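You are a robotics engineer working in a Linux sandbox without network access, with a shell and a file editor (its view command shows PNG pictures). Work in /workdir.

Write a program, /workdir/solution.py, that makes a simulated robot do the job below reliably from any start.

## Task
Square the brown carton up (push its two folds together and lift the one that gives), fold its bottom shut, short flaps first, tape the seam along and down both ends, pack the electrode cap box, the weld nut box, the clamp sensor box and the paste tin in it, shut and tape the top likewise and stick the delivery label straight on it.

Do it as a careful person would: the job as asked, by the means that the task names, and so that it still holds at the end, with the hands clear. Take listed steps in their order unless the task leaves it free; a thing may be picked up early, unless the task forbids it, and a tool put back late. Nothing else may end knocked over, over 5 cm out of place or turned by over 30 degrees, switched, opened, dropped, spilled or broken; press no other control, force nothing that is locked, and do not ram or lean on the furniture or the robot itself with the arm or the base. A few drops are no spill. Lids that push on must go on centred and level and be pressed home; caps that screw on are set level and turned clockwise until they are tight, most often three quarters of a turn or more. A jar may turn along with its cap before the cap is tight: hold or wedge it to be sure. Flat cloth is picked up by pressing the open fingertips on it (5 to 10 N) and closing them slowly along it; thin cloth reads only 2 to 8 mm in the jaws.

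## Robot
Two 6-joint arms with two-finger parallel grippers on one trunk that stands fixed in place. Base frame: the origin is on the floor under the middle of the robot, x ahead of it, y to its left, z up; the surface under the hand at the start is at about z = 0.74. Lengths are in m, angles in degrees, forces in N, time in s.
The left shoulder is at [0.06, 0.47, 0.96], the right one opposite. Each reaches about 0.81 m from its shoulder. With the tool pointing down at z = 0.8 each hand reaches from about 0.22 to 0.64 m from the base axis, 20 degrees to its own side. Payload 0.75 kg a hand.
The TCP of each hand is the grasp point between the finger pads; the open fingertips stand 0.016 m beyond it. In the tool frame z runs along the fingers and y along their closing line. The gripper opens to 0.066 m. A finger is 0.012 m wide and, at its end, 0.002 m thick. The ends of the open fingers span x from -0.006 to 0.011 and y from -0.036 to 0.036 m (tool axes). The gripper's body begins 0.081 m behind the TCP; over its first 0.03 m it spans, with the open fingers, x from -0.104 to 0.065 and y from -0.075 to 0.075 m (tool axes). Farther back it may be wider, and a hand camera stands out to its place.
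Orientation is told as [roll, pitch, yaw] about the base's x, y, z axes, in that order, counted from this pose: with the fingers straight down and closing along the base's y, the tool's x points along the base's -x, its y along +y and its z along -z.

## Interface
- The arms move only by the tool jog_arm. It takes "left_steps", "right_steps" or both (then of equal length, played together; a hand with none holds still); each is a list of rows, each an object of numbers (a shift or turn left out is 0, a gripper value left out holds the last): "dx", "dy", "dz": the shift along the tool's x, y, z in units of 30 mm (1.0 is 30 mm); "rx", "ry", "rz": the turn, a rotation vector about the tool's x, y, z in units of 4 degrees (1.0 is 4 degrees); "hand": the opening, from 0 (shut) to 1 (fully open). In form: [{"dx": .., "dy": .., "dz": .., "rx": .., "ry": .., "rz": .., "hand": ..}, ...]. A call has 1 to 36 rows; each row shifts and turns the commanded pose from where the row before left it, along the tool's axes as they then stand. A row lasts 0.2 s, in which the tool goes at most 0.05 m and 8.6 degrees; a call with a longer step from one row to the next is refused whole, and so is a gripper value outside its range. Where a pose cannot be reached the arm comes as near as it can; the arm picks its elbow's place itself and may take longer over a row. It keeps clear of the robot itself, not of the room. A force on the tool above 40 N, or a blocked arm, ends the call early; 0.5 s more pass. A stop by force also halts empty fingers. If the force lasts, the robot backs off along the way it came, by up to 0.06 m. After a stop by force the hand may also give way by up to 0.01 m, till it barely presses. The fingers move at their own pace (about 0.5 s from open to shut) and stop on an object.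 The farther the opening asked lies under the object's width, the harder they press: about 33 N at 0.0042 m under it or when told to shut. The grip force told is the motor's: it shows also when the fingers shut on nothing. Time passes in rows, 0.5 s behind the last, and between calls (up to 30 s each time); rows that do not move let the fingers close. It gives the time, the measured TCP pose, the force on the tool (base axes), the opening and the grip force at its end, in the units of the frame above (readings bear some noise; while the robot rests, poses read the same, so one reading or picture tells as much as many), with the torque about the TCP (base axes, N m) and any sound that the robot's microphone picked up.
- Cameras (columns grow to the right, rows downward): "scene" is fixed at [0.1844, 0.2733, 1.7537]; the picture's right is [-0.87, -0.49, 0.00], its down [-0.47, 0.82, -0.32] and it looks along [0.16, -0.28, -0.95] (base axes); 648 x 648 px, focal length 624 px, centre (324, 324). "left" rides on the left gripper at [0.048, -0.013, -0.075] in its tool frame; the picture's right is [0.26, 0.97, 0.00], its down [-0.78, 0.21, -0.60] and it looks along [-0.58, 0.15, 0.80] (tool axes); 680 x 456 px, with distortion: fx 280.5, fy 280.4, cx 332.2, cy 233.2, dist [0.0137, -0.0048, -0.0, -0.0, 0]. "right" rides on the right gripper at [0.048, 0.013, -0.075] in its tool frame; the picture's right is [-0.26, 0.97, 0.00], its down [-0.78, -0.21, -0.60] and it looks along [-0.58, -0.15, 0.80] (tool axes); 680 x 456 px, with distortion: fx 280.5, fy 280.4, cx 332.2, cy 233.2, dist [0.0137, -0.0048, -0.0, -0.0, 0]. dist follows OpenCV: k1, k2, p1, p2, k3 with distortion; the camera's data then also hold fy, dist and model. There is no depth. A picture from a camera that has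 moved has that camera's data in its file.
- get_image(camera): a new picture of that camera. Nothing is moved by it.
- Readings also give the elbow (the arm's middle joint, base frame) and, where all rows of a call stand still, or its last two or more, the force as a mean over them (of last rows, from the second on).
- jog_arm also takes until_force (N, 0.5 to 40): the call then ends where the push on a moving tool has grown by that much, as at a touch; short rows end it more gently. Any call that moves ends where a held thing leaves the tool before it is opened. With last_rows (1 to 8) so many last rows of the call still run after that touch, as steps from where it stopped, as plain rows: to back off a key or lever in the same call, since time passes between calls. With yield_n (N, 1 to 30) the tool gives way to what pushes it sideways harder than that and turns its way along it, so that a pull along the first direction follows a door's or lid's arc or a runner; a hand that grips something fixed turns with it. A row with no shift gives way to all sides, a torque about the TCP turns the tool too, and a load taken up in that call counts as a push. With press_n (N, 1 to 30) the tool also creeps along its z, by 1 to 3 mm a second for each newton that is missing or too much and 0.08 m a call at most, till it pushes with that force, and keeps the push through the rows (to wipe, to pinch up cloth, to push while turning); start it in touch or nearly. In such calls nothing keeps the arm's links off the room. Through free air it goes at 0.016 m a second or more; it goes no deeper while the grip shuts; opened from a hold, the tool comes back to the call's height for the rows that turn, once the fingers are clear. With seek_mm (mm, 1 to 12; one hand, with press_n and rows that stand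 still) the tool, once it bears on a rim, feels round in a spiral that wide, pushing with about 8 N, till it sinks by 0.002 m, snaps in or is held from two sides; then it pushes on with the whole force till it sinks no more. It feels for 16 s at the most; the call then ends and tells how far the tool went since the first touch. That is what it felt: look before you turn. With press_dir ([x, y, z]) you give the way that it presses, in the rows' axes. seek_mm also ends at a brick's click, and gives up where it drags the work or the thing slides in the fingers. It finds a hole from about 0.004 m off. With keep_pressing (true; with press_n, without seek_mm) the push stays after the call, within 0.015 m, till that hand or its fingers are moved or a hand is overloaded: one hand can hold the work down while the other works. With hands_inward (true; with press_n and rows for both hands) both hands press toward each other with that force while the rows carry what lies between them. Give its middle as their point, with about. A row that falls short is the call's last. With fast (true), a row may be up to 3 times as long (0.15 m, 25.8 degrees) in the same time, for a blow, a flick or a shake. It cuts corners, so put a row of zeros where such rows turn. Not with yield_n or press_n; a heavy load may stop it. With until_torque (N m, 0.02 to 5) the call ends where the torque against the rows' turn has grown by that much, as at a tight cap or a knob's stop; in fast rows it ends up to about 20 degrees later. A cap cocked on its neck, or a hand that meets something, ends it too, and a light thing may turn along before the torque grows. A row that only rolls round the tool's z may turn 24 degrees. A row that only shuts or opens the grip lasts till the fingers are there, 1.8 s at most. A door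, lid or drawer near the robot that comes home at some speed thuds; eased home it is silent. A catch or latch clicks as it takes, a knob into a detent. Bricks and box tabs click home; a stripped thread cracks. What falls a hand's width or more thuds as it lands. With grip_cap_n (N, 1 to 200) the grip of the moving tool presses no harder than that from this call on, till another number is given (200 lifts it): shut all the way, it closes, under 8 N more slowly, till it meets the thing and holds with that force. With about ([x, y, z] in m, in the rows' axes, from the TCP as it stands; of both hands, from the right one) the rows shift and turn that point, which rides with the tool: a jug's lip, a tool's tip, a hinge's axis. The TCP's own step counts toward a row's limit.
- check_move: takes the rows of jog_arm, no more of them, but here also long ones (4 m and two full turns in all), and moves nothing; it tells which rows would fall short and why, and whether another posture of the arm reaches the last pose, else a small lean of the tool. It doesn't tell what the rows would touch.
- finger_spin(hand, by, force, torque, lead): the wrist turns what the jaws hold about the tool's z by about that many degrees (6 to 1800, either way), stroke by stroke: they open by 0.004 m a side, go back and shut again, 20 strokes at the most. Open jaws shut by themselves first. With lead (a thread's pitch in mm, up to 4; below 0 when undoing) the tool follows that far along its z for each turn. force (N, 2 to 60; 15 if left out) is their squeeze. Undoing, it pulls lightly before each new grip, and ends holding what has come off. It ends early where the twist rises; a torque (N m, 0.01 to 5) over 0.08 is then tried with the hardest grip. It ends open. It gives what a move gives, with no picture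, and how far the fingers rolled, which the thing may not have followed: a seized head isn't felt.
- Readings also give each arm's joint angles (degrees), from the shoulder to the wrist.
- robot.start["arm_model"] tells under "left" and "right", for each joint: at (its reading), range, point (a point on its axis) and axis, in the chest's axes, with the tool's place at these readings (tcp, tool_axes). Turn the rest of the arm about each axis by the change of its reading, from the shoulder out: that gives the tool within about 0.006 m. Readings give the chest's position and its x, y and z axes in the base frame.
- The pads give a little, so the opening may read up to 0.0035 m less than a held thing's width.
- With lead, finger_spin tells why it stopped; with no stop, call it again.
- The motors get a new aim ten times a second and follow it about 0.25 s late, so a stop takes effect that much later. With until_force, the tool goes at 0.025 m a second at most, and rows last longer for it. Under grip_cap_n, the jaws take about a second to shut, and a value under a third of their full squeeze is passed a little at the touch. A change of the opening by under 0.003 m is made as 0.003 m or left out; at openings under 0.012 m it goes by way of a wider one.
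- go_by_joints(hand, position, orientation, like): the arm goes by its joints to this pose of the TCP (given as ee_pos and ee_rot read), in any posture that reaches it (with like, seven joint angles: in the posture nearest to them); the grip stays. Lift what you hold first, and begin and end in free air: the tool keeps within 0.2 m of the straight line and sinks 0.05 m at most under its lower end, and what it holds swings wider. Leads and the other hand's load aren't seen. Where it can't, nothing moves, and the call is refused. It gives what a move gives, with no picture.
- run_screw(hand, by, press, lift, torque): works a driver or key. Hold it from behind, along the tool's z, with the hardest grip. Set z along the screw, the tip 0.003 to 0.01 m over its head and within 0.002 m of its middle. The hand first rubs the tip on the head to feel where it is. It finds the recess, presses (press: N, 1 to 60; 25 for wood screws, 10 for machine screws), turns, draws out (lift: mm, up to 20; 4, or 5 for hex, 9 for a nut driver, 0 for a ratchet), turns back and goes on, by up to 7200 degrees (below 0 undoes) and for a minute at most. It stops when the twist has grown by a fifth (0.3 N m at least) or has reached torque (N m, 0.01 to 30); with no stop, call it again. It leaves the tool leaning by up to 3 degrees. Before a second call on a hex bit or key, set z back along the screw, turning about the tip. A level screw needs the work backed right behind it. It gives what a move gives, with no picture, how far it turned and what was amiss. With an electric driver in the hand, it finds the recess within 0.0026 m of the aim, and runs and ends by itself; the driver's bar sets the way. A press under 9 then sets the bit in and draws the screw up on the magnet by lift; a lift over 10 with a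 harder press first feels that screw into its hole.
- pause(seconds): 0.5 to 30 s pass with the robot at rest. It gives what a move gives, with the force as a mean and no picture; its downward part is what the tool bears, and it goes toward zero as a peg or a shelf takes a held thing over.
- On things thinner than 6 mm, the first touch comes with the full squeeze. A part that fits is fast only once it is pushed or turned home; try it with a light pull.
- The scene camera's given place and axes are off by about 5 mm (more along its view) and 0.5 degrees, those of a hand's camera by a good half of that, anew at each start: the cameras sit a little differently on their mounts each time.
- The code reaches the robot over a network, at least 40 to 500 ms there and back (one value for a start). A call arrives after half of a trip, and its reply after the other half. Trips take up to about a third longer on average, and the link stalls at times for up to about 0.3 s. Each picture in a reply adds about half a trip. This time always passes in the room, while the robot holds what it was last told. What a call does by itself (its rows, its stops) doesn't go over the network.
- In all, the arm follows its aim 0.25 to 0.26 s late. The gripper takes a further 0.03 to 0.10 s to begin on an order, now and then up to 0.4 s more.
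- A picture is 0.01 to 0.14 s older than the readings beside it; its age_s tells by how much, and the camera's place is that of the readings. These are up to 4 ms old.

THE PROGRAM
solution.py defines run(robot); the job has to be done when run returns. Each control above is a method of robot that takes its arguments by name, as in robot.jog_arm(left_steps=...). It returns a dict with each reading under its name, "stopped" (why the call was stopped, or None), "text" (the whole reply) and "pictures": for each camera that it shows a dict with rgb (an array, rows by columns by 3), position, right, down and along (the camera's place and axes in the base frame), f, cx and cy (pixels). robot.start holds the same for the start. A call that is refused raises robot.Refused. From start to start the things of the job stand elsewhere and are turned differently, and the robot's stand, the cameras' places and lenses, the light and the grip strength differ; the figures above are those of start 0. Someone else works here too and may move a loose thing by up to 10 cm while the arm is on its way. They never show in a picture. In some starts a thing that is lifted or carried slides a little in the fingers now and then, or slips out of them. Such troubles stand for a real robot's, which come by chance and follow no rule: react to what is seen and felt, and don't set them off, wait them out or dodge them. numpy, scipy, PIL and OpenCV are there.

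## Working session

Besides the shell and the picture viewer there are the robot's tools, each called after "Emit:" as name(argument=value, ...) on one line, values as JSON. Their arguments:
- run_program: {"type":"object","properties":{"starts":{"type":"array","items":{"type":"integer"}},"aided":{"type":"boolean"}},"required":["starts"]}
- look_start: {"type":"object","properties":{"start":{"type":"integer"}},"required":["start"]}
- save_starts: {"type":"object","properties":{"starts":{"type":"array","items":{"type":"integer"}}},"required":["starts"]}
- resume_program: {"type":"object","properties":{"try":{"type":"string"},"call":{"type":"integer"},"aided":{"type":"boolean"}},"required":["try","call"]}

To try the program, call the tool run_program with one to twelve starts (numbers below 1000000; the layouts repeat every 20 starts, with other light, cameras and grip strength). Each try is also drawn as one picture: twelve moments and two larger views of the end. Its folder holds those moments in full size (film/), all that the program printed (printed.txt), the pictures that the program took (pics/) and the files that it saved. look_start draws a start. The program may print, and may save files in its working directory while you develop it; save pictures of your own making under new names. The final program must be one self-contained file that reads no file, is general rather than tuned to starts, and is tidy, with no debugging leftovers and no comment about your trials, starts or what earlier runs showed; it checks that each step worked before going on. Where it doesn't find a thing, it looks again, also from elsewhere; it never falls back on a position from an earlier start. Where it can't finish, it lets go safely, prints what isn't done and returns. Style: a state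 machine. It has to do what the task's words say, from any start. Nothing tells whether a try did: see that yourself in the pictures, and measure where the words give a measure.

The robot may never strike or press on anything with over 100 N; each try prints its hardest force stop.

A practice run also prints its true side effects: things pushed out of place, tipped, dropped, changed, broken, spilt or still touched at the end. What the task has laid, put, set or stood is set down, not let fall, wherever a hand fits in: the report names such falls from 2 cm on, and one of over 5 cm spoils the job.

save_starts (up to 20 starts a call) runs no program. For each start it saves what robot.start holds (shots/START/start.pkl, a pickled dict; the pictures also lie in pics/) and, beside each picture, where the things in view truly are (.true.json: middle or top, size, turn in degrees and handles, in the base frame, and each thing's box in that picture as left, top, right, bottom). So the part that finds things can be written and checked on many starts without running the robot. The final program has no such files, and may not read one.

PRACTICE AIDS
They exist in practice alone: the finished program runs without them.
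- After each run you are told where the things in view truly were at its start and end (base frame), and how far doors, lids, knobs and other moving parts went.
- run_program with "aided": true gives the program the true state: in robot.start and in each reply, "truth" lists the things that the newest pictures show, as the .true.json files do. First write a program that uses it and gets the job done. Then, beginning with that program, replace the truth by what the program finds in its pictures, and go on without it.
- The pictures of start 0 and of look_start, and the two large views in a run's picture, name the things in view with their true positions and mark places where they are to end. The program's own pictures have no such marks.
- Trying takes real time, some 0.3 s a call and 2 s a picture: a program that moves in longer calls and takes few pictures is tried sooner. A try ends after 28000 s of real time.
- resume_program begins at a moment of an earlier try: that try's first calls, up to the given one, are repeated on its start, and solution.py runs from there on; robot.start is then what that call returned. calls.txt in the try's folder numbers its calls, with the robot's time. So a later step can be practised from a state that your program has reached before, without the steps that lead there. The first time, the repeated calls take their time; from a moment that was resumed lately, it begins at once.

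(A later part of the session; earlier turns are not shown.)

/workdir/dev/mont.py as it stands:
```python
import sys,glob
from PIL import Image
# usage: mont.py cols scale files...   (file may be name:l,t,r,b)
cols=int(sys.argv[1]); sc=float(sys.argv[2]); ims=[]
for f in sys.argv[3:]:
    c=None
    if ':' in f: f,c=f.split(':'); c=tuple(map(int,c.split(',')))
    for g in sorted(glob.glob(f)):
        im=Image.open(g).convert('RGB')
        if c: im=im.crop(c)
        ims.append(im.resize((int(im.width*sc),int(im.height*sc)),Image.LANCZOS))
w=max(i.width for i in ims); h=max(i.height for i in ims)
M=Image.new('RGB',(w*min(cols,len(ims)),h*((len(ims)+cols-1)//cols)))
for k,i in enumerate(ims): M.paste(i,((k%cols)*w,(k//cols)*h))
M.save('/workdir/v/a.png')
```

View /workdir/runs/105_start13/film.png

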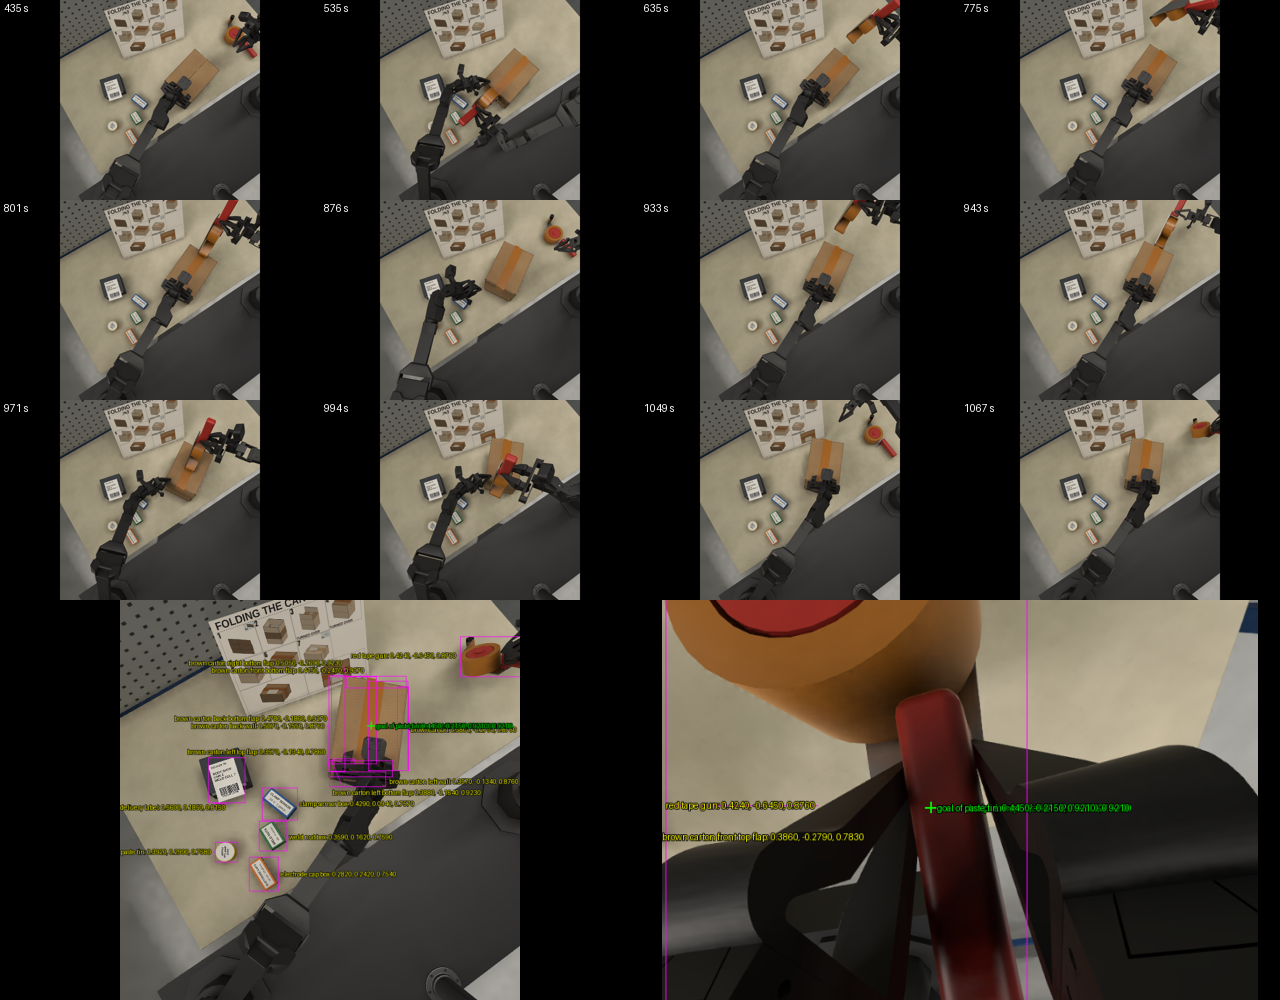

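```bash
cd /workdir; cut -c1-420 runs/105_start13/log.txt | head -75; sed -n '/def untaped/,/^    def [a-z_]*(/p' src/60_bench.py; ls runs/105_start13/pics | head -60
```

```text
#210 t0 cpu0 pic0 == fetch_gun
   #214 t445 gun ok (341,-661,-0.9) 
   #214 enter r 1.0 (P[50,0,5][0,0,180],0)
   #217 t450 gun ok (340,-661,-0.8) [[0.333, -0.663, 0.769]]
     grip cap 200 dt 1.6 F 26.8 w 0.0217
#220 t459 cpu0 pic4 == seat_gun
   #220 enter r 1.0 (-0.2,0.1)
   #226 t474 grip ok [-9,1,4] [-0.8 43.6 -1.2]
     grip cap 22 dt 1.7 F 27.0 w 0.0217
   #229 t475 grip ok [-9,1,4] [-0.8 43.6 -1.2]
     grip cap 12 dt 2.1 F 11.6 w 0.0219
   #232 t477 grip ok [-7,1,0] [-1.3  7.4 -2.3]
     grip cap 8 dt 2.2 F 8.9 w 0.0219
   #235 t480 grip ok [-8,1,0] [-0.9  7.9 -2.6]
   #237 t480 grip ok [-7,1,-1] [-1.4  7.  -2.7]
   #240 t482 grip ok [-7,2,0] [-0.9  7.6 -2.6]
   #243 t484 grip ok [-6,1,0] [-2.2  6.2 -2. ]
     grip cap 200 dt 0.9 F 26.3 w 0.0217
#245 t486 cpu2 pic18 == tape
   #245 enter r 0.7 (-50,60,0)
   #249 t491 carton ok (363,-202,14.8) sp87 [89,86,90,90] | (363,-204,14.0) z876 sp88.0 b[90,90,90,90] t[-3,0,2,0]
   #249 t491 grip ok [-8,-2,0] [ 0.1  5.1 -0.7]
   #249 enter r 0.8 (-50,60,0)
    #252 f (363,-204,14.0) z876 sp88.0 b[90,90,90,90] t[-3,0,2,0] [-2,3,28] [3,-2,-10]
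   NOTE #253 t507 heard: rip, rip, rip, rip
    #254 f (363,-204,14.3) z876 sp88.0 b[90,90,90,90] t[-3,0,2,0] [-2,3,27] [-1,-7,3]
    #256 s (363,-204,14.3) z876 sp88.0 b[90,90,90,90] t[-3,0,2,0] [8,-14,-2] [0,-6,5]
   #256 enter l 1.0 (0.066,-30,74)
    #259 f (363,-204,14.3) z876 sp88.0 b[90,90,90,90] t[-3,0,2,0] [1,1,20] [0,-2,4]
   NOTE #260 t527 heard: rip, rip, rip, rip
    #261 f (364,-204,14.3) z876 sp88.0 b[90,90,90,90] t[-2,0,2,0] [0,0,19] [1,19,-7]
   NOTE #262 t534 heard: rip
    #263 f (365,-204,14.3) z876 sp88.0 b[90,90,90,90] t[-2,0,2,0] [0,1,20] [0,21,-11]
   NOTE #264 t539 heard: snap
    #265 f (365,-204,14.3) z876 sp88.0 b[90,90,90,90] t[-2,0,2,0] [-1,2,19] [1,15,-1]
    #267 s (364,-205,14.0) z876 sp88.0 b[90,90,90,90] t[-2,0,2,0] [2,-3,-7] [1,11,-2]
#267 t542 cpu3 pic29 == return_gun
   #267 enter r 1.0 (P[50,0,5][0,0,180],0)
     grip cap 200 dt 1.9 F 0.0 w 0.0458
#274 t571 cpu3 pic29 == check_tape
   #279 t577 carton ok (366,-205,14.5) sp88 [89,90,88,90] | (364,-205,14.0) z876 sp88.0 b[90,90,90,90]
{'seam': [[0.41, 0.49, 0.11], [0.38, 0.5, 0.08], [0.33, 0.53, 0.09], [0.31, 0.55, 0.21], [0.27, 0.56, 0.32], [0.25, 0.57, 0.35], [0.21, 0.59, 0.39], [0.17, 0.59, 0.45]], 'left end': [[0.15, 0.44, 0], [0.11, 0.44, 0]], 'right end': [[0, 0, 0.01], [0, 0, 0.01]]}
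hold_shut: there is no tape on the right end
#284 t582 cpu4 pic35 == recover
#286 t586 cpu4 pic35 == hold_shut
   #286 enter l 1.0 42
   #289 t591 carton ok (366,-204,14.7) sp88 [88,91,88,90] | (364,-205,14.0) z876 sp88.0 b[90,90,90,90]
    #291 f (365,-207,14.3) z876 sp88.0 b[90,90,90,90] [-3,9,28] [-4,2,0]
#291 t594 cpu4 pic38 == fetch_gun
   #294 t598 gun ok (346,-661,-0.9) [[0.338, -0.663, 0.769]]
   #294 enter r 1.0 (P[50,0,5][0,0,180],0)
   #297 t602 gun ok (345,-661,-0.9) [[0.338, -0.663, 0.769]]
#300 t610 cpu4 pic42 == seat_gun
   #300 enter r 1.0 (-0.2,0.1)
   #306 t625 grip ok [-10,1,6] [-0.7 45.1 -1.1]
     grip cap 22 dt 1.7 F 27.0 w 0.0217
   #309 t626 grip ok [-10,1,6] [-0.7 45.1 -1. ]
     grip cap 12 dt 1.6 F 10.9 w 0.0219
   #312 t628 grip ok [-7,1,1] [-0.8  7.4 -2.2]
     grip cap 8 dt 1.6 F 7.8 w 0.0219
   #315 t630 grip ok [-7,1,1] [-0.9  7.4 -1.4]
   #317 t630 grip ok [-7,1,1] [-0.8  7.4 -1.7]
   #320 t632 grip ok [-7,0,2] [-1.   7.6 -2.3]
   #323 t634 grip ok [-7,1,2] [-1.8  6.9 -2. ]
     grip cap 200 dt 1.4 F 26.0 w 0.0217
#325 t637 cpu7 pic56 == tape
   #325 enter r 0.6 (-50,60,0)
   #329 t642 carton ok (367,-206,14.7) sp87 [90,89,90,90] | (366,-208,14.5) z876 sp88.1 b[90,90,90,90]
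   #329 t642 grip ok [-8,-1,2] [-0.4  5.3 -0.5]
   #329 enter r 0.8 (-50,60,0)
   NOTE #331 t652 heard: rip
    #332 f (366,-208,14.5) z876 sp88.1 b[90,90,90,90] [-2,5,27] [3,-3,-10]
   NOTE #333 t657 heard: rip, rip, rip
    #334 f (366,-208,14.5) z876 sp88.1 b[90,90,90,90] [-1,5,26] [-2,-8,4]
    #336 s (366,-208,14.3) z876 sp88.1 b[90,90,90,90] [9,-16,-2] [-1,-5,4]
    def untaped(self, views):
        """The parts of the seam and the end walls that, in all views which face them, look like the card beside them."""
        def contrast(view, point, normal):
            spots = self.carton.pose(point + np.outer(np.r_[-0.012:0.0121:0.004, -0.06:-0.039:0.005, 0.04:0.061:0.005], X))
            pixels = view.pixels(spots)
            if not view.shows(pixels).all() or unit(view.pose.p - spots[0]) @ self.carton.pose.R @ normal < 0.2:
                return 0
            strip, *flanks = (np.median(part, 0) for part in np.split(sample(tones(view), pixels[None])[0], (7, 12)))
            return min(norm((strip - flank) * (1, 1, 0.4)) for flank in flanks)

        stations = {"seam": [(vec(0, y, HALF_HEIGHT), Z) for y in np.linspace(-0.105, 0.105, 8)],
                    **{side + " end": [(vec(0, -s * HALF_LENGTH, HALF_HEIGHT - depth), -s * Y) for depth in (0.015, 0.035)]
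                       for side, s in SIDES.items()}}
        print({part: [[round(contrast(view, *station),2) for view in views] for station in stations[part]] for part in stations})
        return [part for part in stations if any(max(contrast(view, *station) for view in views) < 0.12 for station in stations[part])]
247_right.json
247_right.png
250_scene.json
250_scene.png
251_right.json
251_right.png
253_scene.json
253_scene.png
254_right.json
254_right.png
262_scene.json
262_scene.png
263_right.json
263_right.png
265_scene.json
265_scene.png
266_right.json
266_right.png
268_scene.json
268_scene.png
269_right.json
269_right.png
271_scene.json
271_scene.png
272_right.json
272_right.png
273_scene.json
273_scene.png
274_right.json
274_right.png
276_scene.json
276_scene.png
277_right.json
277_right.png
279_scene.json
279_scene.png
280_right.json
280_right.png
284_scene.json
284_scene.png
285_left.json
285_left.png
286_right.json
286_right.png
289_scene.json
289_scene.png
291_scene.json
291_scene.png
293_scene.json
293_scene.png
296_scene.json
296_scene.png
298_scene.json
298_scene.png
300_scene.json
300_scene.png
302_scene.json
302_scene.png
304_scene.json
304_scene.png
```

```bash
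cd /workdir; ls runs/105_start13/pics | grep png | sed -n 28,75p | tr '\n' ' '; sed -n '/^def taping_way/,/^def [a-z_]*(/p' src/50_ways.py; sed -n '/^def gun_over/,/^def [a-z_]*(/p' src/50_ways.py; grep -n "ROLLER\|GUN_" src/16_things.py src/15_solids.py
```

```text
300_scene.png 302_scene.png 304_scene.png 315_scene.png 316_left.png 317_right.png 320_scene.png 321_left.png 322_right.png 326_scene.png 327_left.png 329_scene.png 331_scene.png 332_right.png 334_scene.png 335_right.png 343_scene.png 344_right.png 346_scene.png 347_right.png 349_scene.png 350_right.png 352_scene.png 353_right.png 354_scene.png 355_right.png 357_scene.png 358_right.png 360_scene.png 361_right.png 365_scene.png 366_left.png 367_right.png 370_scene.png 372_scene.png 374_scene.png 377_scene.png 379_scene.png 381_scene.png 383_scene.png 385_scene.png 395_scene.png 396_left.png 397_right.png 400_scene.png 401_left.png 402_right.png 406_scene.png def taping_way(carton, grip, near, far, tip):
    """The tape gun's way: up the right end; along the seam to the middle; on till it touches the left end; down that; away.

    `grip` is the tool's pose in the gun's axes, `near` and `far` are the gun's leans at the two ends. Over the first edge
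    it is tipped sideways by `tip`, to keep the wrist bent. Going down, the roller is apt to dig in, so it bears lightly,
    and is eased off and pressed on again after each short stretch.
    """
    def key(y, z, lean, push=(0, 0), pace=0.008, tip=0):
        return Key(gun_over(carton, y, z, lean, tip) @ grip, None, carton.pose.R @ vec(0, *push), pace)

    end, top = HALF_LENGTH + ROLLER_RADIUS, HALF_HEIGHT + ROLLER_RADIUS
    stations = HALF_HEIGHT - vec(0.016, 0.029, 0.042, 0.055)
    low = stations[-1]
    rising = [key(-end - 0.03, low + 0.01, near), key(-end, low, near, pace=0.006), key(-end, low, near, (7, 0)),
              key(-end, top, near, (7, 3), 0.005), key(-end + 0.004, top + 0.01, near + 10, (4, 3), 0.004, tip),
              key(-HALF_LENGTH + 0.01, top + 0.01, -15, (3, 0), 0.004, tip)]
    along = [key(-HALF_LENGTH + 0.014, top, -5, (2, -9), 0.004), key(0, top, -5, (1, -9))]
    corner = [(HALF_LENGTH + 0.02 * cosd(angle), HALF_HEIGHT + 0.02 * sind(angle)) for angle in (75, 45, 15)]
    onward = [key(HALF_LENGTH - 0.008, top, -5, (1, -9))]
    onward += [key(y, z, lean, pace=0.004) for (y, z), lean in zip(corner, np.linspace(-5, far, 5)[1:4])]
    onward += [key(end + 0.01, stations[0], far, pace=0.005), key(end, stations[0], far, (-7, 0), 0.004)]
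    down = []
    for above, below in zip(stations, stations[1:]):
        down += [key(end, above, far, (-2, 0)), key(end, below, far, (-3, 0), 0.004), key(end + 0.005, below, far, pace=0.004),
                 key(end, below, far, (-7, 0), 0.003)]
    away = [key(end + 0.005, low, far), key(end + 0.035, low + 0.01, 45), key(end + 0.06, low + 0.05, 25),
            key(end + 0.06, top + 0.1, 0, pace=0.012)]
    return [rising, along, onward, down, away]


def lowering_way(pose, opening, height=0.08):
def gun_over(carton, y, z, lean, tip=0):
    """The tape gun's pose with its roller at this place in the carton's middle plane."""
    return carton.pose @ Pose((0, y, z), axes_zx(-X, vec(0, -sind(lean), -cosd(lean))) @ turn(tip * Y)) @ Pose(-ROLLER)


def taping_way(carton, grip, near, far, tip):
src/16_things.py:43:GUN_PARTS = [span((-0.06, 0.08), (-0.014, 0.014), (-0.018, 0.018)), span((0.17, 0.246), (-0.045, 0.0), (-0.028, 0.028)),
src/16_things.py:45:GUN_MASS, GUN_CENTRE, GUN_DROOPS = 0.4, vec(0.113, 0.01, 0), (22, 43)
src/16_things.py:46:ROLLER, ROLLER_RADIUS = vec(0.233, -0.0314, 0), 0.012
src/16_things.py:47:GUN_GRIP, GUN_GRIP_REVERSED = (Pose((0.05, 0, 0.005), turn(yaw * Z) @ DOWN) for yaw in (180, 0))
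```

```bash
cd /workdir; P=runs/105_start13/pics; python dev/mont.py 3 0.62 $P/316_left.png $P/317_right.png $P/321_left.png $P/322_right.png $P/285_left.png $P/286_right.png
```

```text
(no output)
```

View /workdir/v/a.png

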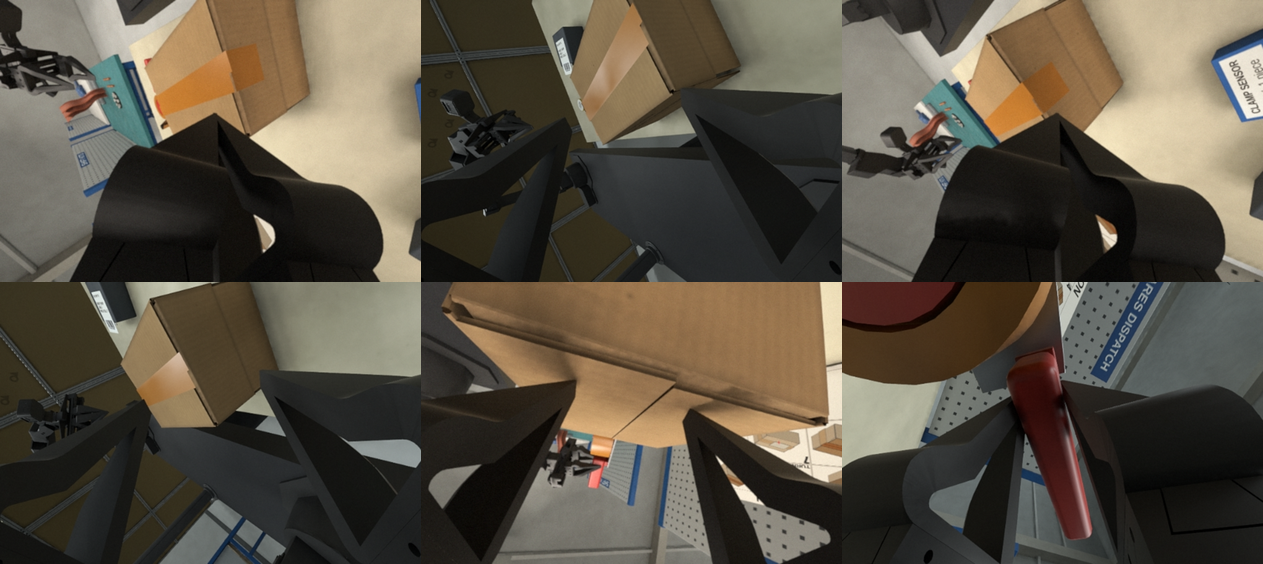

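```bash
cd /workdir; for s in 4 8 10 15 12 2; do echo "--- $s"; grep -A9 "== tape" runs/102_start$s/log.txt | cut -c1-150 | grep -v "carton ok"; done; grep -n "^2[4-6][0-9] \|^ *2[4-6][0-9][ :]" runs/105_start13/calls.txt | cut -c1-200
```

```text
--- 4
#186 t397 cpu22 pic75 == tape
   #186 enter r 0.9 (-50,60)
   #192 t408 grip ok [-2,-1,0] [0.4 3.2 0.5]
   #192 enter r 0.9 (-50,60)
   NOTE #194 t418 heard: rip, rip
    #195 f (354,-200,11.6) z876 sp87.9 b[90,90,90,90] t[-2,0,2,0] [-2,1,26] [3,3,-12]
   NOTE #196 t422 heard: rip, rip, rip
    #197 f (354,-200,11.6) z876 sp87.9 b[90,90,90,90] t[-2,0,2,0] [-2,1,27] [0,-6,6]
    #199 s (354,-200,11.6) z876 sp88.0 b[90,90,90,90] t[-3,0,2,0] [5,-10,-4] [-1,-6,6]
--
#469 t969 cpu39 pic165 == tape
   #469 enter r 0.1 (-43,60)
   #475 t981 grip ok [-3,-2,3] [ 0.4  3.7 -0.1]
   #475 enter r 0.7 (-43,60)
   NOTE #477 t991 heard: rip, snap, rip, rip
    #478 f (364,-198,8.7) z792 sp88.0 b[90,90,90,90] t[90,90,90,90] [0,-3,26] [2,0,-14]
   NOTE #479 t995 heard: rip, rip, rip
    #480 f (364,-198,8.7) z792 sp88.0 b[90,90,90,90] t[90,90,90,90] [0,-4,26] [0,-6,9]
    #482 s (364,-198,8.7) z792 sp88.0 b[90,90,90,90] t[90,90,90,90] [8,-13,-5] [0,-6,7]
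--- 8
#184 t415 cpu24 pic77 == tape
   #184 enter r 0.9 (-50,60)
   #190 t426 grip ok [4,-2,0] [ 0.6  1.3 -0. ]
   #190 enter r 0.9 (-50,60)
   NOTE #192 t436 heard: rip, rip
    #193 f (368,-177,17.9) z876 sp87.7 b[90,90,90,90] t[-3,0,0,0] [-3,7,24] [3,-1,-14]
   NOTE #194 t441 heard: rip, rip, rip
    #195 f (368,-177,17.9) z876 sp87.7 b[90,90,90,90] t[-3,0,0,0] [-3,5,25] [-2,-5,4]
    #197 s (368,-177,18.1) z876 sp87.7 b[90,90,90,90] t[-3,0,0,0] [2,-4,-6] [-3,-4,4]
--
#494 t1079 cpu40 pic172 == tape
   #494 enter r 0.4 (-43,60)
   #500 t1092 grip ok [2,-1,-2] [0.7 1.2 0.3]
   #500 enter r 0.5 (-43,60)
   NOTE #502 t1102 heard: rip, snap, rip, rip
    #503 f (370,-178,11.6) z792 sp87.8 b[90,90,90,90] t[90,90,90,90] [0,-4,22] [1,-1,-16]
   NOTE #504 t1106 heard: rip, rip, rip
    #505 f (370,-178,11.6) z792 sp87.7 b[90,90,90,90] t[90,90,90,90] [0,-4,21] [-1,-7,8]
    #507 s (370,-178,11.6) z792 sp87.7 b[90,90,90,90] t[90,90,90,90] [8,-12,-4] [-1,-4,7]
--- 10
#213 t524 cpu34 pic85 == tape
   #213 enter r 0.9 (-50,60)
   #219 t536 grip ok [-2,-2,1] [ 0.2  7.4 -0. ]
   #219 enter r 0.7 (-50,60)
   NOTE #223 t563 heard: rip, rip
    #224 f (365,-215,12.8) z876 sp88.2 b[90,90,90,90] t[-3,0,3,0] [-4,5,24] [3,-4,-9]
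   FAILED #224 an arm cannot follow its path ['tape', 'roll', 'g', 'follow', 'follow']
tape: an arm cannot follow its path
#224 t563 cpu35 pic89 == recover
--
#242 t611 cpu35 pic93 == tape
   #242 enter r 0.9 (-50,60)
   #248 t624 grip ok [-1,-2,1] [ 0.   3.2 -0. ]
   #248 enter r 0.9 (-50,60)
   NOTE #250 t635 heard: rip, rip
    #251 f (366,-216,12.6) z876 sp88.3 b[90,90,90,90] t[-3,0,3,0] [0,3,23] [2,-2,-9]
   NOTE #252 t641 heard: rip, rip, rip
    #253 f (366,-216,12.6) z876 sp88.3 b[90,90,90,90] t[-3,0,3,0] [-1,2,23] [-1,-8,5]
    #255 s (366,-216,12.6) z876 sp88.3 b[90,90,90,90] t[-3,0,3,0] [6,-10,-4] [-1,-7,7]
--
#496 t1234 cpu49 pic174 == tape
   #496 enter r 0.2 (-43,60)
   #502 t1248 grip ok [1,-1,1] [-0.4  3.3  0.1]
   #502 enter r 0.6 (-43,60)
   NOTE #504 t1260 heard: rip, snap, rip, rip
    #505 f (366,-216,9.7) z792 sp88.4 b[90,90,90,90] t[90,90,90,90] [0,-2,25] [3,0,-14]
   NOTE #506 t1265 heard: rip, rip, rip
    #507 f (366,-216,9.7) z792 sp88.4 b[90,90,90,90] t[90,90,90,90] [0,-2,25] [-2,-7,10]
    #509 s (366,-216,9.7) z792 sp88.4 b[90,90,90,90] t[90,90,90,90] [8,-15,-6] [-1,-6,9]
--- 15
#192 t431 cpu21 pic75 == tape
   #192 enter r 0.9 (-50,60)
   #198 t442 grip ok [1,-1,-6] [ 0.7  1.2 -0.3]
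   #198 enter r 0.9 (-50,60)
   NOTE #200 t453 heard: rip, rip
    #201 f (360,-200,12.6) z876 sp87.8 b[90,90,90,90] t[-1,0,3,0] [-2,4,26] [3,0,-12]
   NOTE #202 t458 heard: rip, rip, rip
    #203 f (360,-200,12.6) z876 sp87.8 b[90,90,90,90] t[-1,0,3,0] [-1,3,26] [-2,-8,6]
    #205 s (361,-200,12.6) z876 sp87.8 b[90,90,90,90] t[-2,0,3,0] [7,-13,-2] [-2,-7,6]
--
#458 t1019 cpu34 pic158 == tape
   #458 enter r 0.1 (-43,60)
   #464 t1032 grip ok [-2,-1,-2] [ 0.2  1.5 -0.2]
   #464 enter r 0.3 (-43,60)
   NOTE #466 t1043 heard: rip, snap, rip, rip
    #467 f (368,-194,9.0) z792 sp87.8 b[90,90,90,90] t[90,90,90,90] [0,-4,24] [2,1,-13]
   NOTE #468 t1047 heard: rip, rip, rip
    #469 f (368,-194,9.0) z792 sp87.8 b[90,90,90,90] t[90,90,90,90] [1,-4,23] [-2,-8,7]
    #471 s (368,-194,9.0) z792 sp87.8 b[90,90,90,90] t[90,90,90,90] [9,-13,-5] [-1,-6,6]
--- 12
#172 t370 cpu30 pic73 == tape
   #172 enter r 0.9 (-50,60)
   #178 t382 grip ok [0,-2,-1] [-0.2  2.8  0.4]
   #178 enter r 0.9 (-50,60)
   NOTE #180 t391 heard: rip, rip
    #181 f (365,-188,14.2) z876 sp88.1 b[90,90,90,90] t[-2,0,2,0] [-3,5,26] [4,0,-13]
   NOTE #182 t395 heard: rip, rip, rip
    #183 f (365,-188,14.2) z876 sp88.1 b[90,90,90,90] t[-2,0,2,0] [-3,4,25] [-1,-8,3]
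    #185 s (365,-188,13.8) z876 sp88.1 b[90,90,90,90] t[-2,0,2,0] [4,-7,-4] [-1,-6,4]
--- 2
#187 t390 cpu21 pic75 == tape
   #187 enter r 0.9 (-50,60)
   #193 t401 grip ok [-2,-1,3] [ 0.2  0.1 -0.6]
   #193 enter r 0.9 (-50,60)
   NOTE #195 t411 heard: rip, rip
    #196 f (350,-202,14.0) z876 sp87.8 b[90,90,90,90] t[-1,0,2,0] [-2,0,25] [4,0,-14]
   NOTE #197 t415 heard: rip, rip, rip
    #198 f (350,-202,14.3) z876 sp87.8 b[90,90,90,90] t[-1,0,2,0] [-1,1,26] [-2,-8,6]
    #200 s (350,-202,13.8) z876 sp87.8 b[90,90,90,90] t[-1,0,2,0] [6,-12,-3] [0,-8,6]
--
#481 t997 cpu36 pic171 == tape
   #481 enter r 0.0 (-43,60)
   #487 t1010 grip ok [-1,-2,3] [ 0.2 -0.3 -0.6]
   #487 enter r 0.0 (-43,60)
   NOTE #489 t1019 heard: rip, snap, rip
    #490 f (363,-198,9.2) z792 sp87.9 b[90,90,90,90] t[90,90,90,90] [0,-3,24] [3,1,-17]
   NOTE #491 t1023 heard: rip, rip, rip
    #492 f (363,-198,9.2) z792 sp87.9 b[90,90,90,90] t[90,90,90,90] [0,-3,24] [-1,-6,9]
    #494 s (363,-198,9.2) z792 sp87.9 b[90,90,90,90] t[90,90,90,90] [8,-12,-6] [0,-5,9]
--
#537 t1117 cpu39 pic195 == tape
   #537 enter r 0.0 (-43,60)
   #543 t1129 grip ok [-1,-2,3] [-0.  -0.  -0.6]
   #543 enter r 0.1 (-43,60)
   NOTE #545 t1139 heard: rip, snap, rip
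    #546 f (364,-201,8.7) z792 sp87.9 b[90,90,90,90] t[90,90,90,90] [-4,8,29] [0,-1,-9]
   NOTE #547 t1143 heard: rip, rip, rip
    #548 f (364,-201,8.7) z792 sp87.9 b[90,90,90,90] t[90,90,90,90] [-4,9,30] [-2,-7,8]
    #550 s (364,-201,8.7) z792 sp87.9 b[90,90,90,90] t[90,90,90,90] [9,-14,-5] [-1,-6,8]
--
#593 t1238 cpu41 pic219 == tape
   #593 enter r 0.0 (-43,60)
   #599 t1250 grip ok [-1,-2,3] [ 0.4 -0.4 -0.7]
   #599 enter r 0.1 (-43,60)
   NOTE #601 t1260 heard: rip
    #602 f (366,-204,8.7) z792 sp87.9 b[90,90,90,90] t[90,90,90,90] [-5,8,29] [1,3,-17]
   NOTE #603 t1264 heard: rip, rip, rip
    #604 f (366,-204,8.7) z792 sp87.9 b[90,90,90,90] t[90,90,90,90] [-4,8,28] [-2,-7,8]
    #606 s (366,-204,8.7) z792 sp87.9 b[90,90,90,90] t[90,90,90,90] [9,-14,-5] [-2,-6,8]
--
#649 t1358 cpu44 pic243 == tape
   #649 enter r 0.1 (-43,60)
   #655 t1370 grip ok [-1,-1,2] [ 0.2  0.5 -0.7]
   #655 enter r 0.2 (-43,60)
   NOTE #657 t1379 heard: rip, snap, rip
    #658 f (367,-207,8.3) z792 sp88.0 b[90,90,90,90] t[90,90,90,90] [-5,9,30] [3,0,-16]
   NOTE #659 t1384 heard: rip, rip, rip
    #660 f (367,-207,8.3) z792 sp88.0 b[90,90,90,90] t[90,90,90,90] [-4,8,30] [-1,-7,10]
    #662 s (367,-207,8.3) z792 sp88.0 b[90,90,90,90] t[90,90,90,90] [9,-13,-4] [-2,-6,8]
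240:240 483.0 s get_image
241:241 484.4 s jog_arm
242:242 484.5 s get_image
243:243 484.8 s get_image
244:244 486.0 s jog_arm
245:245 486.9 s jog_arm
246:246 491.8 s jog_arm
247:247 492.0 s get_image
248:248 492.3 s get_image
249:249 492.5 s get_image
250:250 494.8 s jog_arm
251:251 501.9 s jog_arm
252:252 502.1 s get_image
253:253 507.1 s jog_arm
254:254 507.2 s get_image
255:255 509.6 s jog_arm
256:256 509.8 s get_image
257:257 517.0 s jog_arm
258:258 519.5 s jog_arm
259:259 519.7 s get_image
260:260 527.5 s jog_arm
261:261 527.6 s get_image
262:262 534.4 s jog_arm
263:263 534.5 s get_image
264:264 539.8 s jog_arm
265:265 540.0 s get_image
266:266 542.4 s jog_arm
267:267 542.5 s get_image
268:268 550.3 s jog_arm
269:269 551.5 s go_by_joints
```

```bash
cd /workdir; cat src/20_arms.py
```

```text
# ---------------------------------------------------------------- arms

UPPER_ARM, FOREARM, HAND = vec(0.06, 0, 0.3), 0.3, 0.2
JOINT_RANGE = np.array([[-165, 165], [-98, 67], [17, 173], [-168, 168], [-98, 112], [-168, 168]], float)
FRICTION = vec(0.11, 0.12, 0.36, 0.22, 0.22, 0.16)
FRICTION_PER_NM = vec(0, 0.08, 0, 0, 0, 0)
SAG_PER_NM = vec(0, 0.18, 0.06, 0.7, 0.3, 0.8)
GIVE_PER_NM = vec(0.85, 0.22, 0.25, 1.0, 0.8, 1.0)
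FARTHEST_AIM = 0.048


def shoulder(side):
    return vec(0.06, -0.47 * SIDES[side], 0.96)


def chain(side, q):
    """Tool pose, and a point on each joint's axis with that axis."""
    s = SIDES[side]
    base = turn(s * q[0] * Z)
    upper = base @ turn(q[1] * Y)
    fore = base @ turn((q[1] + q[2]) * Y)
    elbow = shoulder(side) + upper @ UPPER_ARM
    wrist = elbow + FOREARM * fore[:, 2]
    rolled = fore @ turn(s * q[3] * Z)
    R = rolled @ turn(q[4] * Y) @ turn(s * q[5] * Z)
    points = np.array([shoulder(side), shoulder(side), elbow, wrist, wrist, wrist])
    axes = np.array([s * Z, base[:, 1], base[:, 1], s * fore[:, 2], rolled[:, 1], s * R[:, 2]])
    return Pose(wrist + HAND * R[:, 2], R), points, axes


def forward(side, q):
    return chain(side, q)[0]


def postures(side, pose):
    """The joint angles that give a tool pose, whatever their ranges: with the wrist bent down, and bent up."""
    s = SIDES[side]
    w = pose.p - HAND * pose.R[:, 2] - shoulder(side)
    a, b = norm(UPPER_ARM), FOREARM
    cosine = (w @ w - a * a - b * b) / (2 * a * b)
    if abs(cosine) > 1:
        return []
    bend, crank = np.degrees(np.arccos(cosine)), heading(UPPER_ARM[[2, 0]])
    lean = heading((w[2], np.hypot(w[0], w[1]))) - heading((a + b * cosine, b * sind(bend))) - crank
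    M = (turn(heading(w) * Z) @ turn((lean + bend + crank) * Y)).T @ pose.R
    pitch = np.degrees(np.arccos(np.clip(M[2, 2], -1, 1)))
    roll, spin = heading(M[:2, 2]), heading((-M[2, 0], M[2, 1]))
    return [vec(s * heading(w), lean, bend + crank, s * wrap(roll + flip), sign * pitch, s * wrap(spin + flip))
            for flip, sign in ((0, 1), (180, -1))]


def inverse(side, pose, near=None):
    """Joint angles for a tool pose (nearest to `near`, else with the wrist bent down), or None."""
    q = min(postures(side, pose), key=lambda q: -q[4] if near is None else np.abs(q - near).sum(), default=None)
    return q if q is not None and np.all(q >= JOINT_RANGE[:, 0]) and np.all(q <= JOINT_RANGE[:, 1]) else None


class Load:
    """A thing in a hand: the tool's pose in its axes, its width there, and its solids, centre of mass and working point."""

    def __init__(self, thing, grip, width, solids, mass=0.0, centre=(0, 0, 0), point=None):
        self.thing, self.grip, self.width, self.mass = thing, grip, width, mass
        held = grip.inverse()
        self.solids, self.centre = [solid.moved(held) for solid in solids], held(centre)
        self.point = FINGERTIP if point is None else held(point)
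        self.skin = np.vstack([np.zeros((0, 3))] + [solid.skin(0.02) for solid in self.solids])


NOTHING = Load(None, Pose(), 0, [])


def weight_torques(side, q, load):
    """The torque of the arm's and its load's weight about each joint."""
    tool, points, axes = chain(side, q)
    masses = [(2, 0.8, (points[1] + points[2]) / 2), (3, 0.9, (points[2] + points[3]) / 2),
              (6, 0.75, tool(-0.015, 0, -0.105)), (6, load.mass, tool(load.centre))]
    torques = np.zeros(6)
    for joints, mass, centre in masses:
        arm = centre - points[:joints]
        torques[:joints] += 9.81 * mass * (axes[:joints, 1] * arm[:, 0] - axes[:joints, 0] * arm[:, 1])
    return torques


def push_torques(side, q, force, point):
    """The joint torques with which the tool's `point` pushes with `force`."""
    tool, points, axes = chain(side, q)
    return np.cross(axes, tool(point) - points) @ force


def comfort(q):
    """At least 1 where the joints are well inside their ranges and the arm is not stretched out."""
    return min((q - JOINT_RANGE[:, 0]).min(), (JOINT_RANGE[:, 1] - q).min(), q[2] - 42, abs(q[4]) - 2) / 12


def least_bend(a, b):
    """How near the wrist comes to being straight between two sets of joint angles."""
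    start, end = (q[4] * vec(cosd(q[3]), sind(q[3])) for q in (a, b))
    part = np.clip(start @ (start - end) / max(norm(end - start) ** 2, 1e-9), 0, 1)
    return norm(start + part * (end - start)) * (a[4] * b[4] > 0)


class Key:
    """A moment on a hand's way: the tool's pose, its opening (None holds it) and the force that it pushes with.

    `pace` is how far the tool may go in one row on its way there.
    """

    def __init__(self, pose, opening=None, push=(0, 0, 0), pace=0.015):
        self.pose, self.opening, self.push, self.pace = pose, opening, np.array(push, float), pace

    def rows_to(self, key, point):
        distance, angle = (self.pose @ Pose(point)).gap(key.pose @ Pose(point))
        shutting = 0 if None in (self.opening, key.opening) else abs(key.opening - self.opening)
        return int(np.ceil(max(distance / key.pace, angle / 5, norm(key.push - self.push) / 4, shutting / 0.008, 1) - 1e-6))

    def toward(self, key, part, point):
        pose = (self.pose @ Pose(point)).toward(key.pose @ Pose(point), part) @ Pose(-point)
        opening = key.opening if None in (self.opening, key.opening) else self.opening + part * (key.opening - self.opening)
        return Key(pose, opening, self.push + part * (key.push - self.push))


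def filled_in(keys):
    """The keys, with more of them between those that lie far apart."""
    full = keys[:1]
    for a, b in zip(keys, keys[1:]):
        distance, angle = a.pose.gap(b.pose)
        count = int(max(distance / 0.035, angle / 16)) + 1
        full += [a.toward(b, i / count, FINGERTIP) for i in range(1, count + 1)]
    return full


class Arm:
    """One arm. Its poses are true ones: the joints' zero errors, sag and friction are allowed for."""

    def __init__(self, side):
        self.side = side
        self.zero, self.shift = np.zeros(6), np.zeros(3)
        self.load = NOTHING

    def recalibrate(self, zero, shift):
        self.q = self.q + zero - self.zero
        self.zero, self.shift = zero, shift

    def read(self, reply):
        self.angles = np.delete(np.array(reply[self.side + "_joint angles"], float), 2)
        self.width, self.force = float(reply[self.side + "_width"]), vec(*reply[self.side + "_wrist_force"])

    def at(self, q):
        return forward(self.side, q) + self.shift

    def reach(self, pose, near=None):
        return inverse(self.side, pose + -self.shift, near)

    @property
    def pose(self):
        return self.at(self.angles + self.zero)

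    @property
    def goal(self):
        return self.at(self.q)

    @property
    def key(self):
        return Key(self.goal, self.opening, self.push, 0.004)

    def idle(self):
        return self.load is NOTHING and not self.push.any()

    def has_lost_load(self):
        return self.width < self.load.width - 0.008

    def take_measured(self):
        """The robot has set its command so that the arm stays where it is; that command is only roughly known."""
        self.lead, self.push, self.opening, self.adrift = np.zeros(6), np.zeros(3), None, True
        self.q = self.angles + self.zero
        self.sent = forward(self.side, self.angles - 0.65 * SAG_PER_NM * weight_torques(self.side, self.q, NOTHING))

    def command_for(self, q):
        """Step the goal to q; gives the joint angles to ask for so that the arm gets there."""
        self.lead = np.clip(self.lead + (q - self.q) / 0.2, -1, 1)
        self.q = q
        torques = weight_torques(self.side, q, self.load)
        friction = FRICTION + FRICTION_PER_NM * np.abs(torques)
        give = GIVE_PER_NM * push_torques(self.side, q, self.push, self.load.point)
        if give.any():
            give *= min(1, FARTHEST_AIM / max(norm(forward(self.side, q + give).p - forward(self.side, q).p), 1e-6))
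        return q - self.zero - SAG_PER_NM * torques + self.lead * friction + give

    def row_to(self, pose, opening):
        """The row of jog_arm that takes the command on to this pose."""
        step, self.sent = self.sent.inverse() @ pose, pose
        row = dict(zip(("dx", "dy", "dz", "rx", "ry", "rz"), np.r_[step.p / 0.03, rotvec(step.R) / 4].tolist()))
        if opening is not None:
            self.opening, row["hand"] = opening, float(np.clip(opening / FULL_OPENING, 0, 1))
        return row

    def frames(self, q):
        tool, points, axes = chain(self.side, q)
        return tool + self.shift, Pose(points[3] + self.shift, axes_zy(points[3] - points[2], axes[4]))

    def solids(self, q=None, width=None):
        tool, forearm = self.frames(self.q if q is None else q)
        parts = hand_solids(self.width if width is None else width) + self.load.solids
        return [part.moved(tool) for part in parts] + [FOREARM_PART.moved(forearm)]

    def clearance(self, q, crowd, width):
        """How far the arm is from the crowd; without a width, the fingers and what they hold do not count."""
        tool, forearm = self.frames(q)
        hand = WRIST_SKIN if width is None else np.vstack([hand_skin(width), self.load.skin])
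        return min(crowd.distance(tool(hand)), crowd.distance(forearm(FOREARM_SKIN)))

    def line(self, start, keys):
        """Joint angles for a row of keys, or None where the arm cannot follow them."""
        path = [start]
        for key in keys:
            path.append(self.reach(key.pose, path[-1]))
            if path[-1] is None or np.abs(path[-1] - path[-2]).max() > 100:
                return None
        return path[1:]

    def rehearse(self, keys, clear, touched, bend, bar):
        """How well the arm would get through the keys (1 at best, below 0 if not at all), and its joint path.

        It is to keep off the crowd `clear`; only its fingers may touch the crowd `touched`.
        Ways that do no better than `bar` are not followed up.
        """
        best = (-np.inf, None)
        if not all(postures(self.side, key.pose + -self.shift) for key in keys):
            return best
        keys = filled_in(keys)
        for first in postures(self.side, keys[0].pose + -self.shift):
            path = self.line(first, keys)
            if path:
                straightest = min(map(least_bend, [first] + path, path))
                merit, width = min(1, (straightest - 2) / 12, *map(comfort, path)) - 0.1 * (first[4] * bend < 0), self.width
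                for q, key in zip(path, keys):
                    width = width if key.opening is None else key.opening
                    if merit > max(bar, best[0]):
                        merit = min(merit, self.clearance(q, clear, width) / 0.02, self.clearance(q, touched, None) / 0.015)
                best = max(best, (merit, path), key=lambda found: found[0])
        return best


def other(side):
    return "left" if side == "right" else "right"


def joint_steps(side, start, end, step, swing):
    """Even steps of the joints, in each of which the tool goes and turns no more than so much."""
    samples = [forward(side, q) for q in np.linspace(start, end, 7)]
    count = max(6 * max(d / step, a / swing) for d, a in (a.gap(b) for a, b in zip(samples, samples[1:])))
    count = max(count, np.abs(end - start).max() / (1.6 * swing), 1)
    return list(np.linspace(start, end, int(np.ceil(count)) + 1)[1:])


def flips(a, b):
    return a[4] * b[4] < 0


def bent(q, like):
    """The joint angles with the wrist clearly bent, to the same side as in `like`."""
    return np.r_[q[:4], np.sign(like[4]) * max(abs(q[4]), 9), q[5]]


def through(stops):
    """The route through these joint angles, on which the wrist passes its straight position with the other joints at rest."""
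    route = stops[:1]
    for a, b in zip(stops, stops[1:]):
        route += [bent(a + (b - a) * a[4] / (a[4] - b[4]), q) for q in (a, b) if flips(a, b)] + [b]
    return route


def find_route(arm, end, crowd, width, margin, barred):
    """Joint angles, from where the arm is to `end`, between which it moves clear of the crowd.

    The wrist flips only with much room round it, and not near the `barred` places.
    """
    side, start = arm.side, arm.q
    ends = [(forward(side, q)(FINGERTIP), arm.clearance(q, crowd, width)) for q in (start, end)]

    def free(a, b):
        steps = joint_steps(side, a, b, 0.015, 5.0)
        if flips(a, b):
            return all(arm.clearance(q, crowd, width) > 0.055 and all(norm(arm.at(q).p - place) > 0.06 for place in barred) for q in (a, b))
        for q in steps[::-4] + steps:
            tip = forward(side, q)(FINGERTIP)
            needed = min(margin, *(gap - 0.003 + 0.1 * norm(tip - at) for at, gap in ends))
            if arm.clearance(q, crowd, width) < needed:
                return False
        return True

    chance = np.random.default_rng(0)

    def aside(q):
        for _ in range(20):
            pose = forward(side, q)
            shift = chance.uniform(0, 0.12) * Z - chance.uniform(0, 0.08) * pose.R[:, 2] + chance.normal(0, 0.03, 3)
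            found = inverse(side, pose + shift, q)
            if found is not None:
                return bent(found, found)
        return bent(q, q) - chance.uniform(3, 15) * np.eye(6)[1]

    def cost(route):
        return sum(norm((b - a) * (1, 1, 1, 0.4, 0.4, 0.25)) + 30 * flips(a, b) for a, b in zip(route, route[1:]))

    for stops in range(4):
        routes = [through([start] + [aside(start + (end - start) * part) for part in parts] + [end])
                  for parts in np.sort(np.clip(chance.uniform(-0.4, 1.4, (max(40 * stops, 1), stops)), 0, 1))]
        for route in sorted(routes, key=cost):
            if all(free(a, b) for a, b in sorted(zip(route, route[1:]), key=lambda leg: not flips(*leg))):
                return route
    raise NoWay(f"the {side} arm finds no free way")


class Arms:
    """Both arms, moved together through jog_arm."""

    def __init__(self, robot):
        self.robot = robot
        self.left, self.right = Arm("left"), Arm("right")
        self.sounds = Counter()
        self.note(robot.start)
        self.left.take_measured()
        self.right.take_measured()

    def __getitem__(self, side):
        return getattr(self, side)

    def note(self, reply):
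        self.left.read(reply)
        self.right.read(reply)
        self.sounds.update(re.findall(r"\w+", " ".join(re.findall(r"heard:(.*)", reply.get("text", "")))))

    def anchor(self, side, q):
        """Send a free arm by its joints to a goal near by, so that later steps count from a known place; tells whether it went."""
        arm = self[side]
        aimed = copy.copy(arm)
        command = aimed.command_for(q)
        pose = forward(side, command)
        try:
            reply = self.robot.go_by_joints(hand=side, position=pose.p.tolist(), orientation=to_euler(pose.R).tolist(),
                                            like=np.insert(command, 2, 0).tolist())
        except self.robot.Refused:
            return False
        arm.q, arm.lead, arm.sent, arm.adrift = q, aimed.lead, pose, False
        self.check(reply)
        return True

    def jog(self, **arguments):
        try:
            reply = self.robot.jog_arm(**arguments)
        except self.robot.Refused as refusal:
            reply = dict(self.robot.pause(seconds=0.5), stopped=f"refused: {refusal}")
        self.check(reply)

    def check(self, reply):
        """See that a move has run to its end with nothing lost."""
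        self.note(reply)
        if reply["stopped"]:
            self.left.take_measured()
            self.right.take_measured()
            raise Stopped(reply["stopped"])
        for side in SIDES:
            self[side].adrift |= f"{side} hand out of reach" in reply["text"]
            if self[side].has_lost_load():
                raise Failed(f"the {self[side].load.thing} has slipped out of the {side} hand")

    def play(self, paths):
        """Run equally long paths of joint angles, each with an opening and a push."""
        standing = {side: (self[side].q, self[side].opening, self[side].push) for side in SIDES}
        rows, owners = {side: [] for side in paths}, []
        for index, moments in enumerate(zip(*paths.values())):
            targets, count = {}, 1
            for side, (q, _, push) in zip(paths, moments):
                arm = self[side]
                arm.push, swing = push, np.abs(q - arm.q).max()
                targets[side] = forward(side, arm.command_for(q))
                distance, angle = arm.sent.gap(targets[side])
                count = max(count, distance / 0.048, angle / 8.3, swing / 12.5)
            for left in range(int(np.ceil(count)), 0, -1):
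                owners.append(index)
                for side, (_, opening, _) in zip(paths, moments):
                    rows[side].append(self[side].row_to(self[side].sent.toward(targets[side], 1 / left), opening))
        for first in range(0, len(owners), 36):
            try:
                self.jog(**{side + "_steps": rows[side][first:first + 36] for side in paths})
            except Stopped as stop:
                brushed = re.search(r"row (\d+) \((left|right) hand\): the held thing left", str(stop))
                if not brushed or self[brushed[2]].load is not NOTHING:
                    raise
                index = owners[min(first + int(brushed[1]), len(owners)) - 1]
                return self.play({side: paths.get(side, [standing[side]] * (owners[-1] + 1))[index:] for side in SIDES})

    def follow(self, **tracks):
        """Move one hand or both, in step, straight from key to key."""
        between = {side: [] for side in tracks}
        at = {side: self[side].key for side in tracks}
        for keys in zip(*tracks.values()):
            count = max(at[side].rows_to(key, self[side].load.point) for side, key in zip(tracks, keys))
            for side, key in zip(tracks, keys):
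                between[side] += [at[side].toward(key, i / count, self[side].load.point) for i in range(1, count + 1)]
                at[side] = key
        paths = {side: self[side].line(self[side].q, keys) for side, keys in between.items()}
        if None in paths.values():
            raise Failed("an arm cannot follow its path")
        self.play({side: [(q, key.opening, key.push) for q, key in zip(paths[side], between[side])] for side in tracks})

    def travel(self, side, end, things, opening=None, margin=0.025, barred=()):
        """A free move to joint angles, round the things and the other arm."""
        arm = self[side]
        crowd = Crowd(things + FURNITURE + self[other(side)].solids())
        if arm.clearance(end, crowd, arm.width if opening is None else opening) < 0 or len(barred) > 4:
            raise NoWay(f"there is no room where the {side} hand is to go")
        narrow = arm.width if opening is None else min(arm.width, opening)
        narrowing = opening if narrow == opening else None
        stops = find_route(arm, end, crowd, narrow, margin, barred)
        path = [arm.q] * (1 + int((arm.width - narrow) / 0.04))
        for a, b in zip(stops, stops[1:]):
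            if flips(a, b):
                # Rows cannot tell the arm how to pass through a straight wrist; it does that by its joints.
                self.play({side: [(q, narrowing, 0 * Z) for q in path]})
                if not self.anchor(side, b):
                    return self.travel(side, end, things, opening, margin, (*barred, arm.goal.p))
                path = []
            elif arm.load is NOTHING:
                path += joint_steps(side, a, b, 0.04, 7.5)
            else:
                path += [a + (b - a) * sind(angle) ** 2 for angle in np.linspace(0, 90, 3 + len(joint_steps(side, a, b, 0.02, 4)))]
        self.play({side: [(q, narrowing, 0 * Z) for q in path] + [(end, opening, 0 * Z)] * 2 * (narrowing != opening)})
        astray = norm(arm.pose.p - arm.goal.p) > 0.009 or np.abs(arm.angles + arm.zero - end).max() > 10
        if (arm.adrift or astray) and not self.anchor(side, end) and astray:
            self.left.take_measured()
            self.right.take_measured()
            raise Failed(f"the {side} arm has not got where it was to go")

    def sink(self, side, depth, step):
        """Lower a hand step by step, by `depth` at the most; tells whether it is held up."""
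        arm = self[side]
        start, free, lag = arm.goal, arm.force[2], max((arm.pose.p - arm.goal.p)[2], 0)
        for down in np.arange(step, depth + step / 2, step):
            self.follow(**{side: [Key(start + -down * Z)]})
            if (arm.pose.p - arm.goal.p)[2] > lag + 0.002 or arm.force[2] > free + 10:
                return True
        return False

    def grip(self, side, opening, force=200):
        self[side].opening = opening
        self.jog(grip_cap_n=force, **{side + "_steps": [{"hand": float(np.clip(opening / FULL_OPENING, 0, 1))}]})

    def wait(self, seconds):
        self.note(self.robot.pause(seconds=seconds))
```

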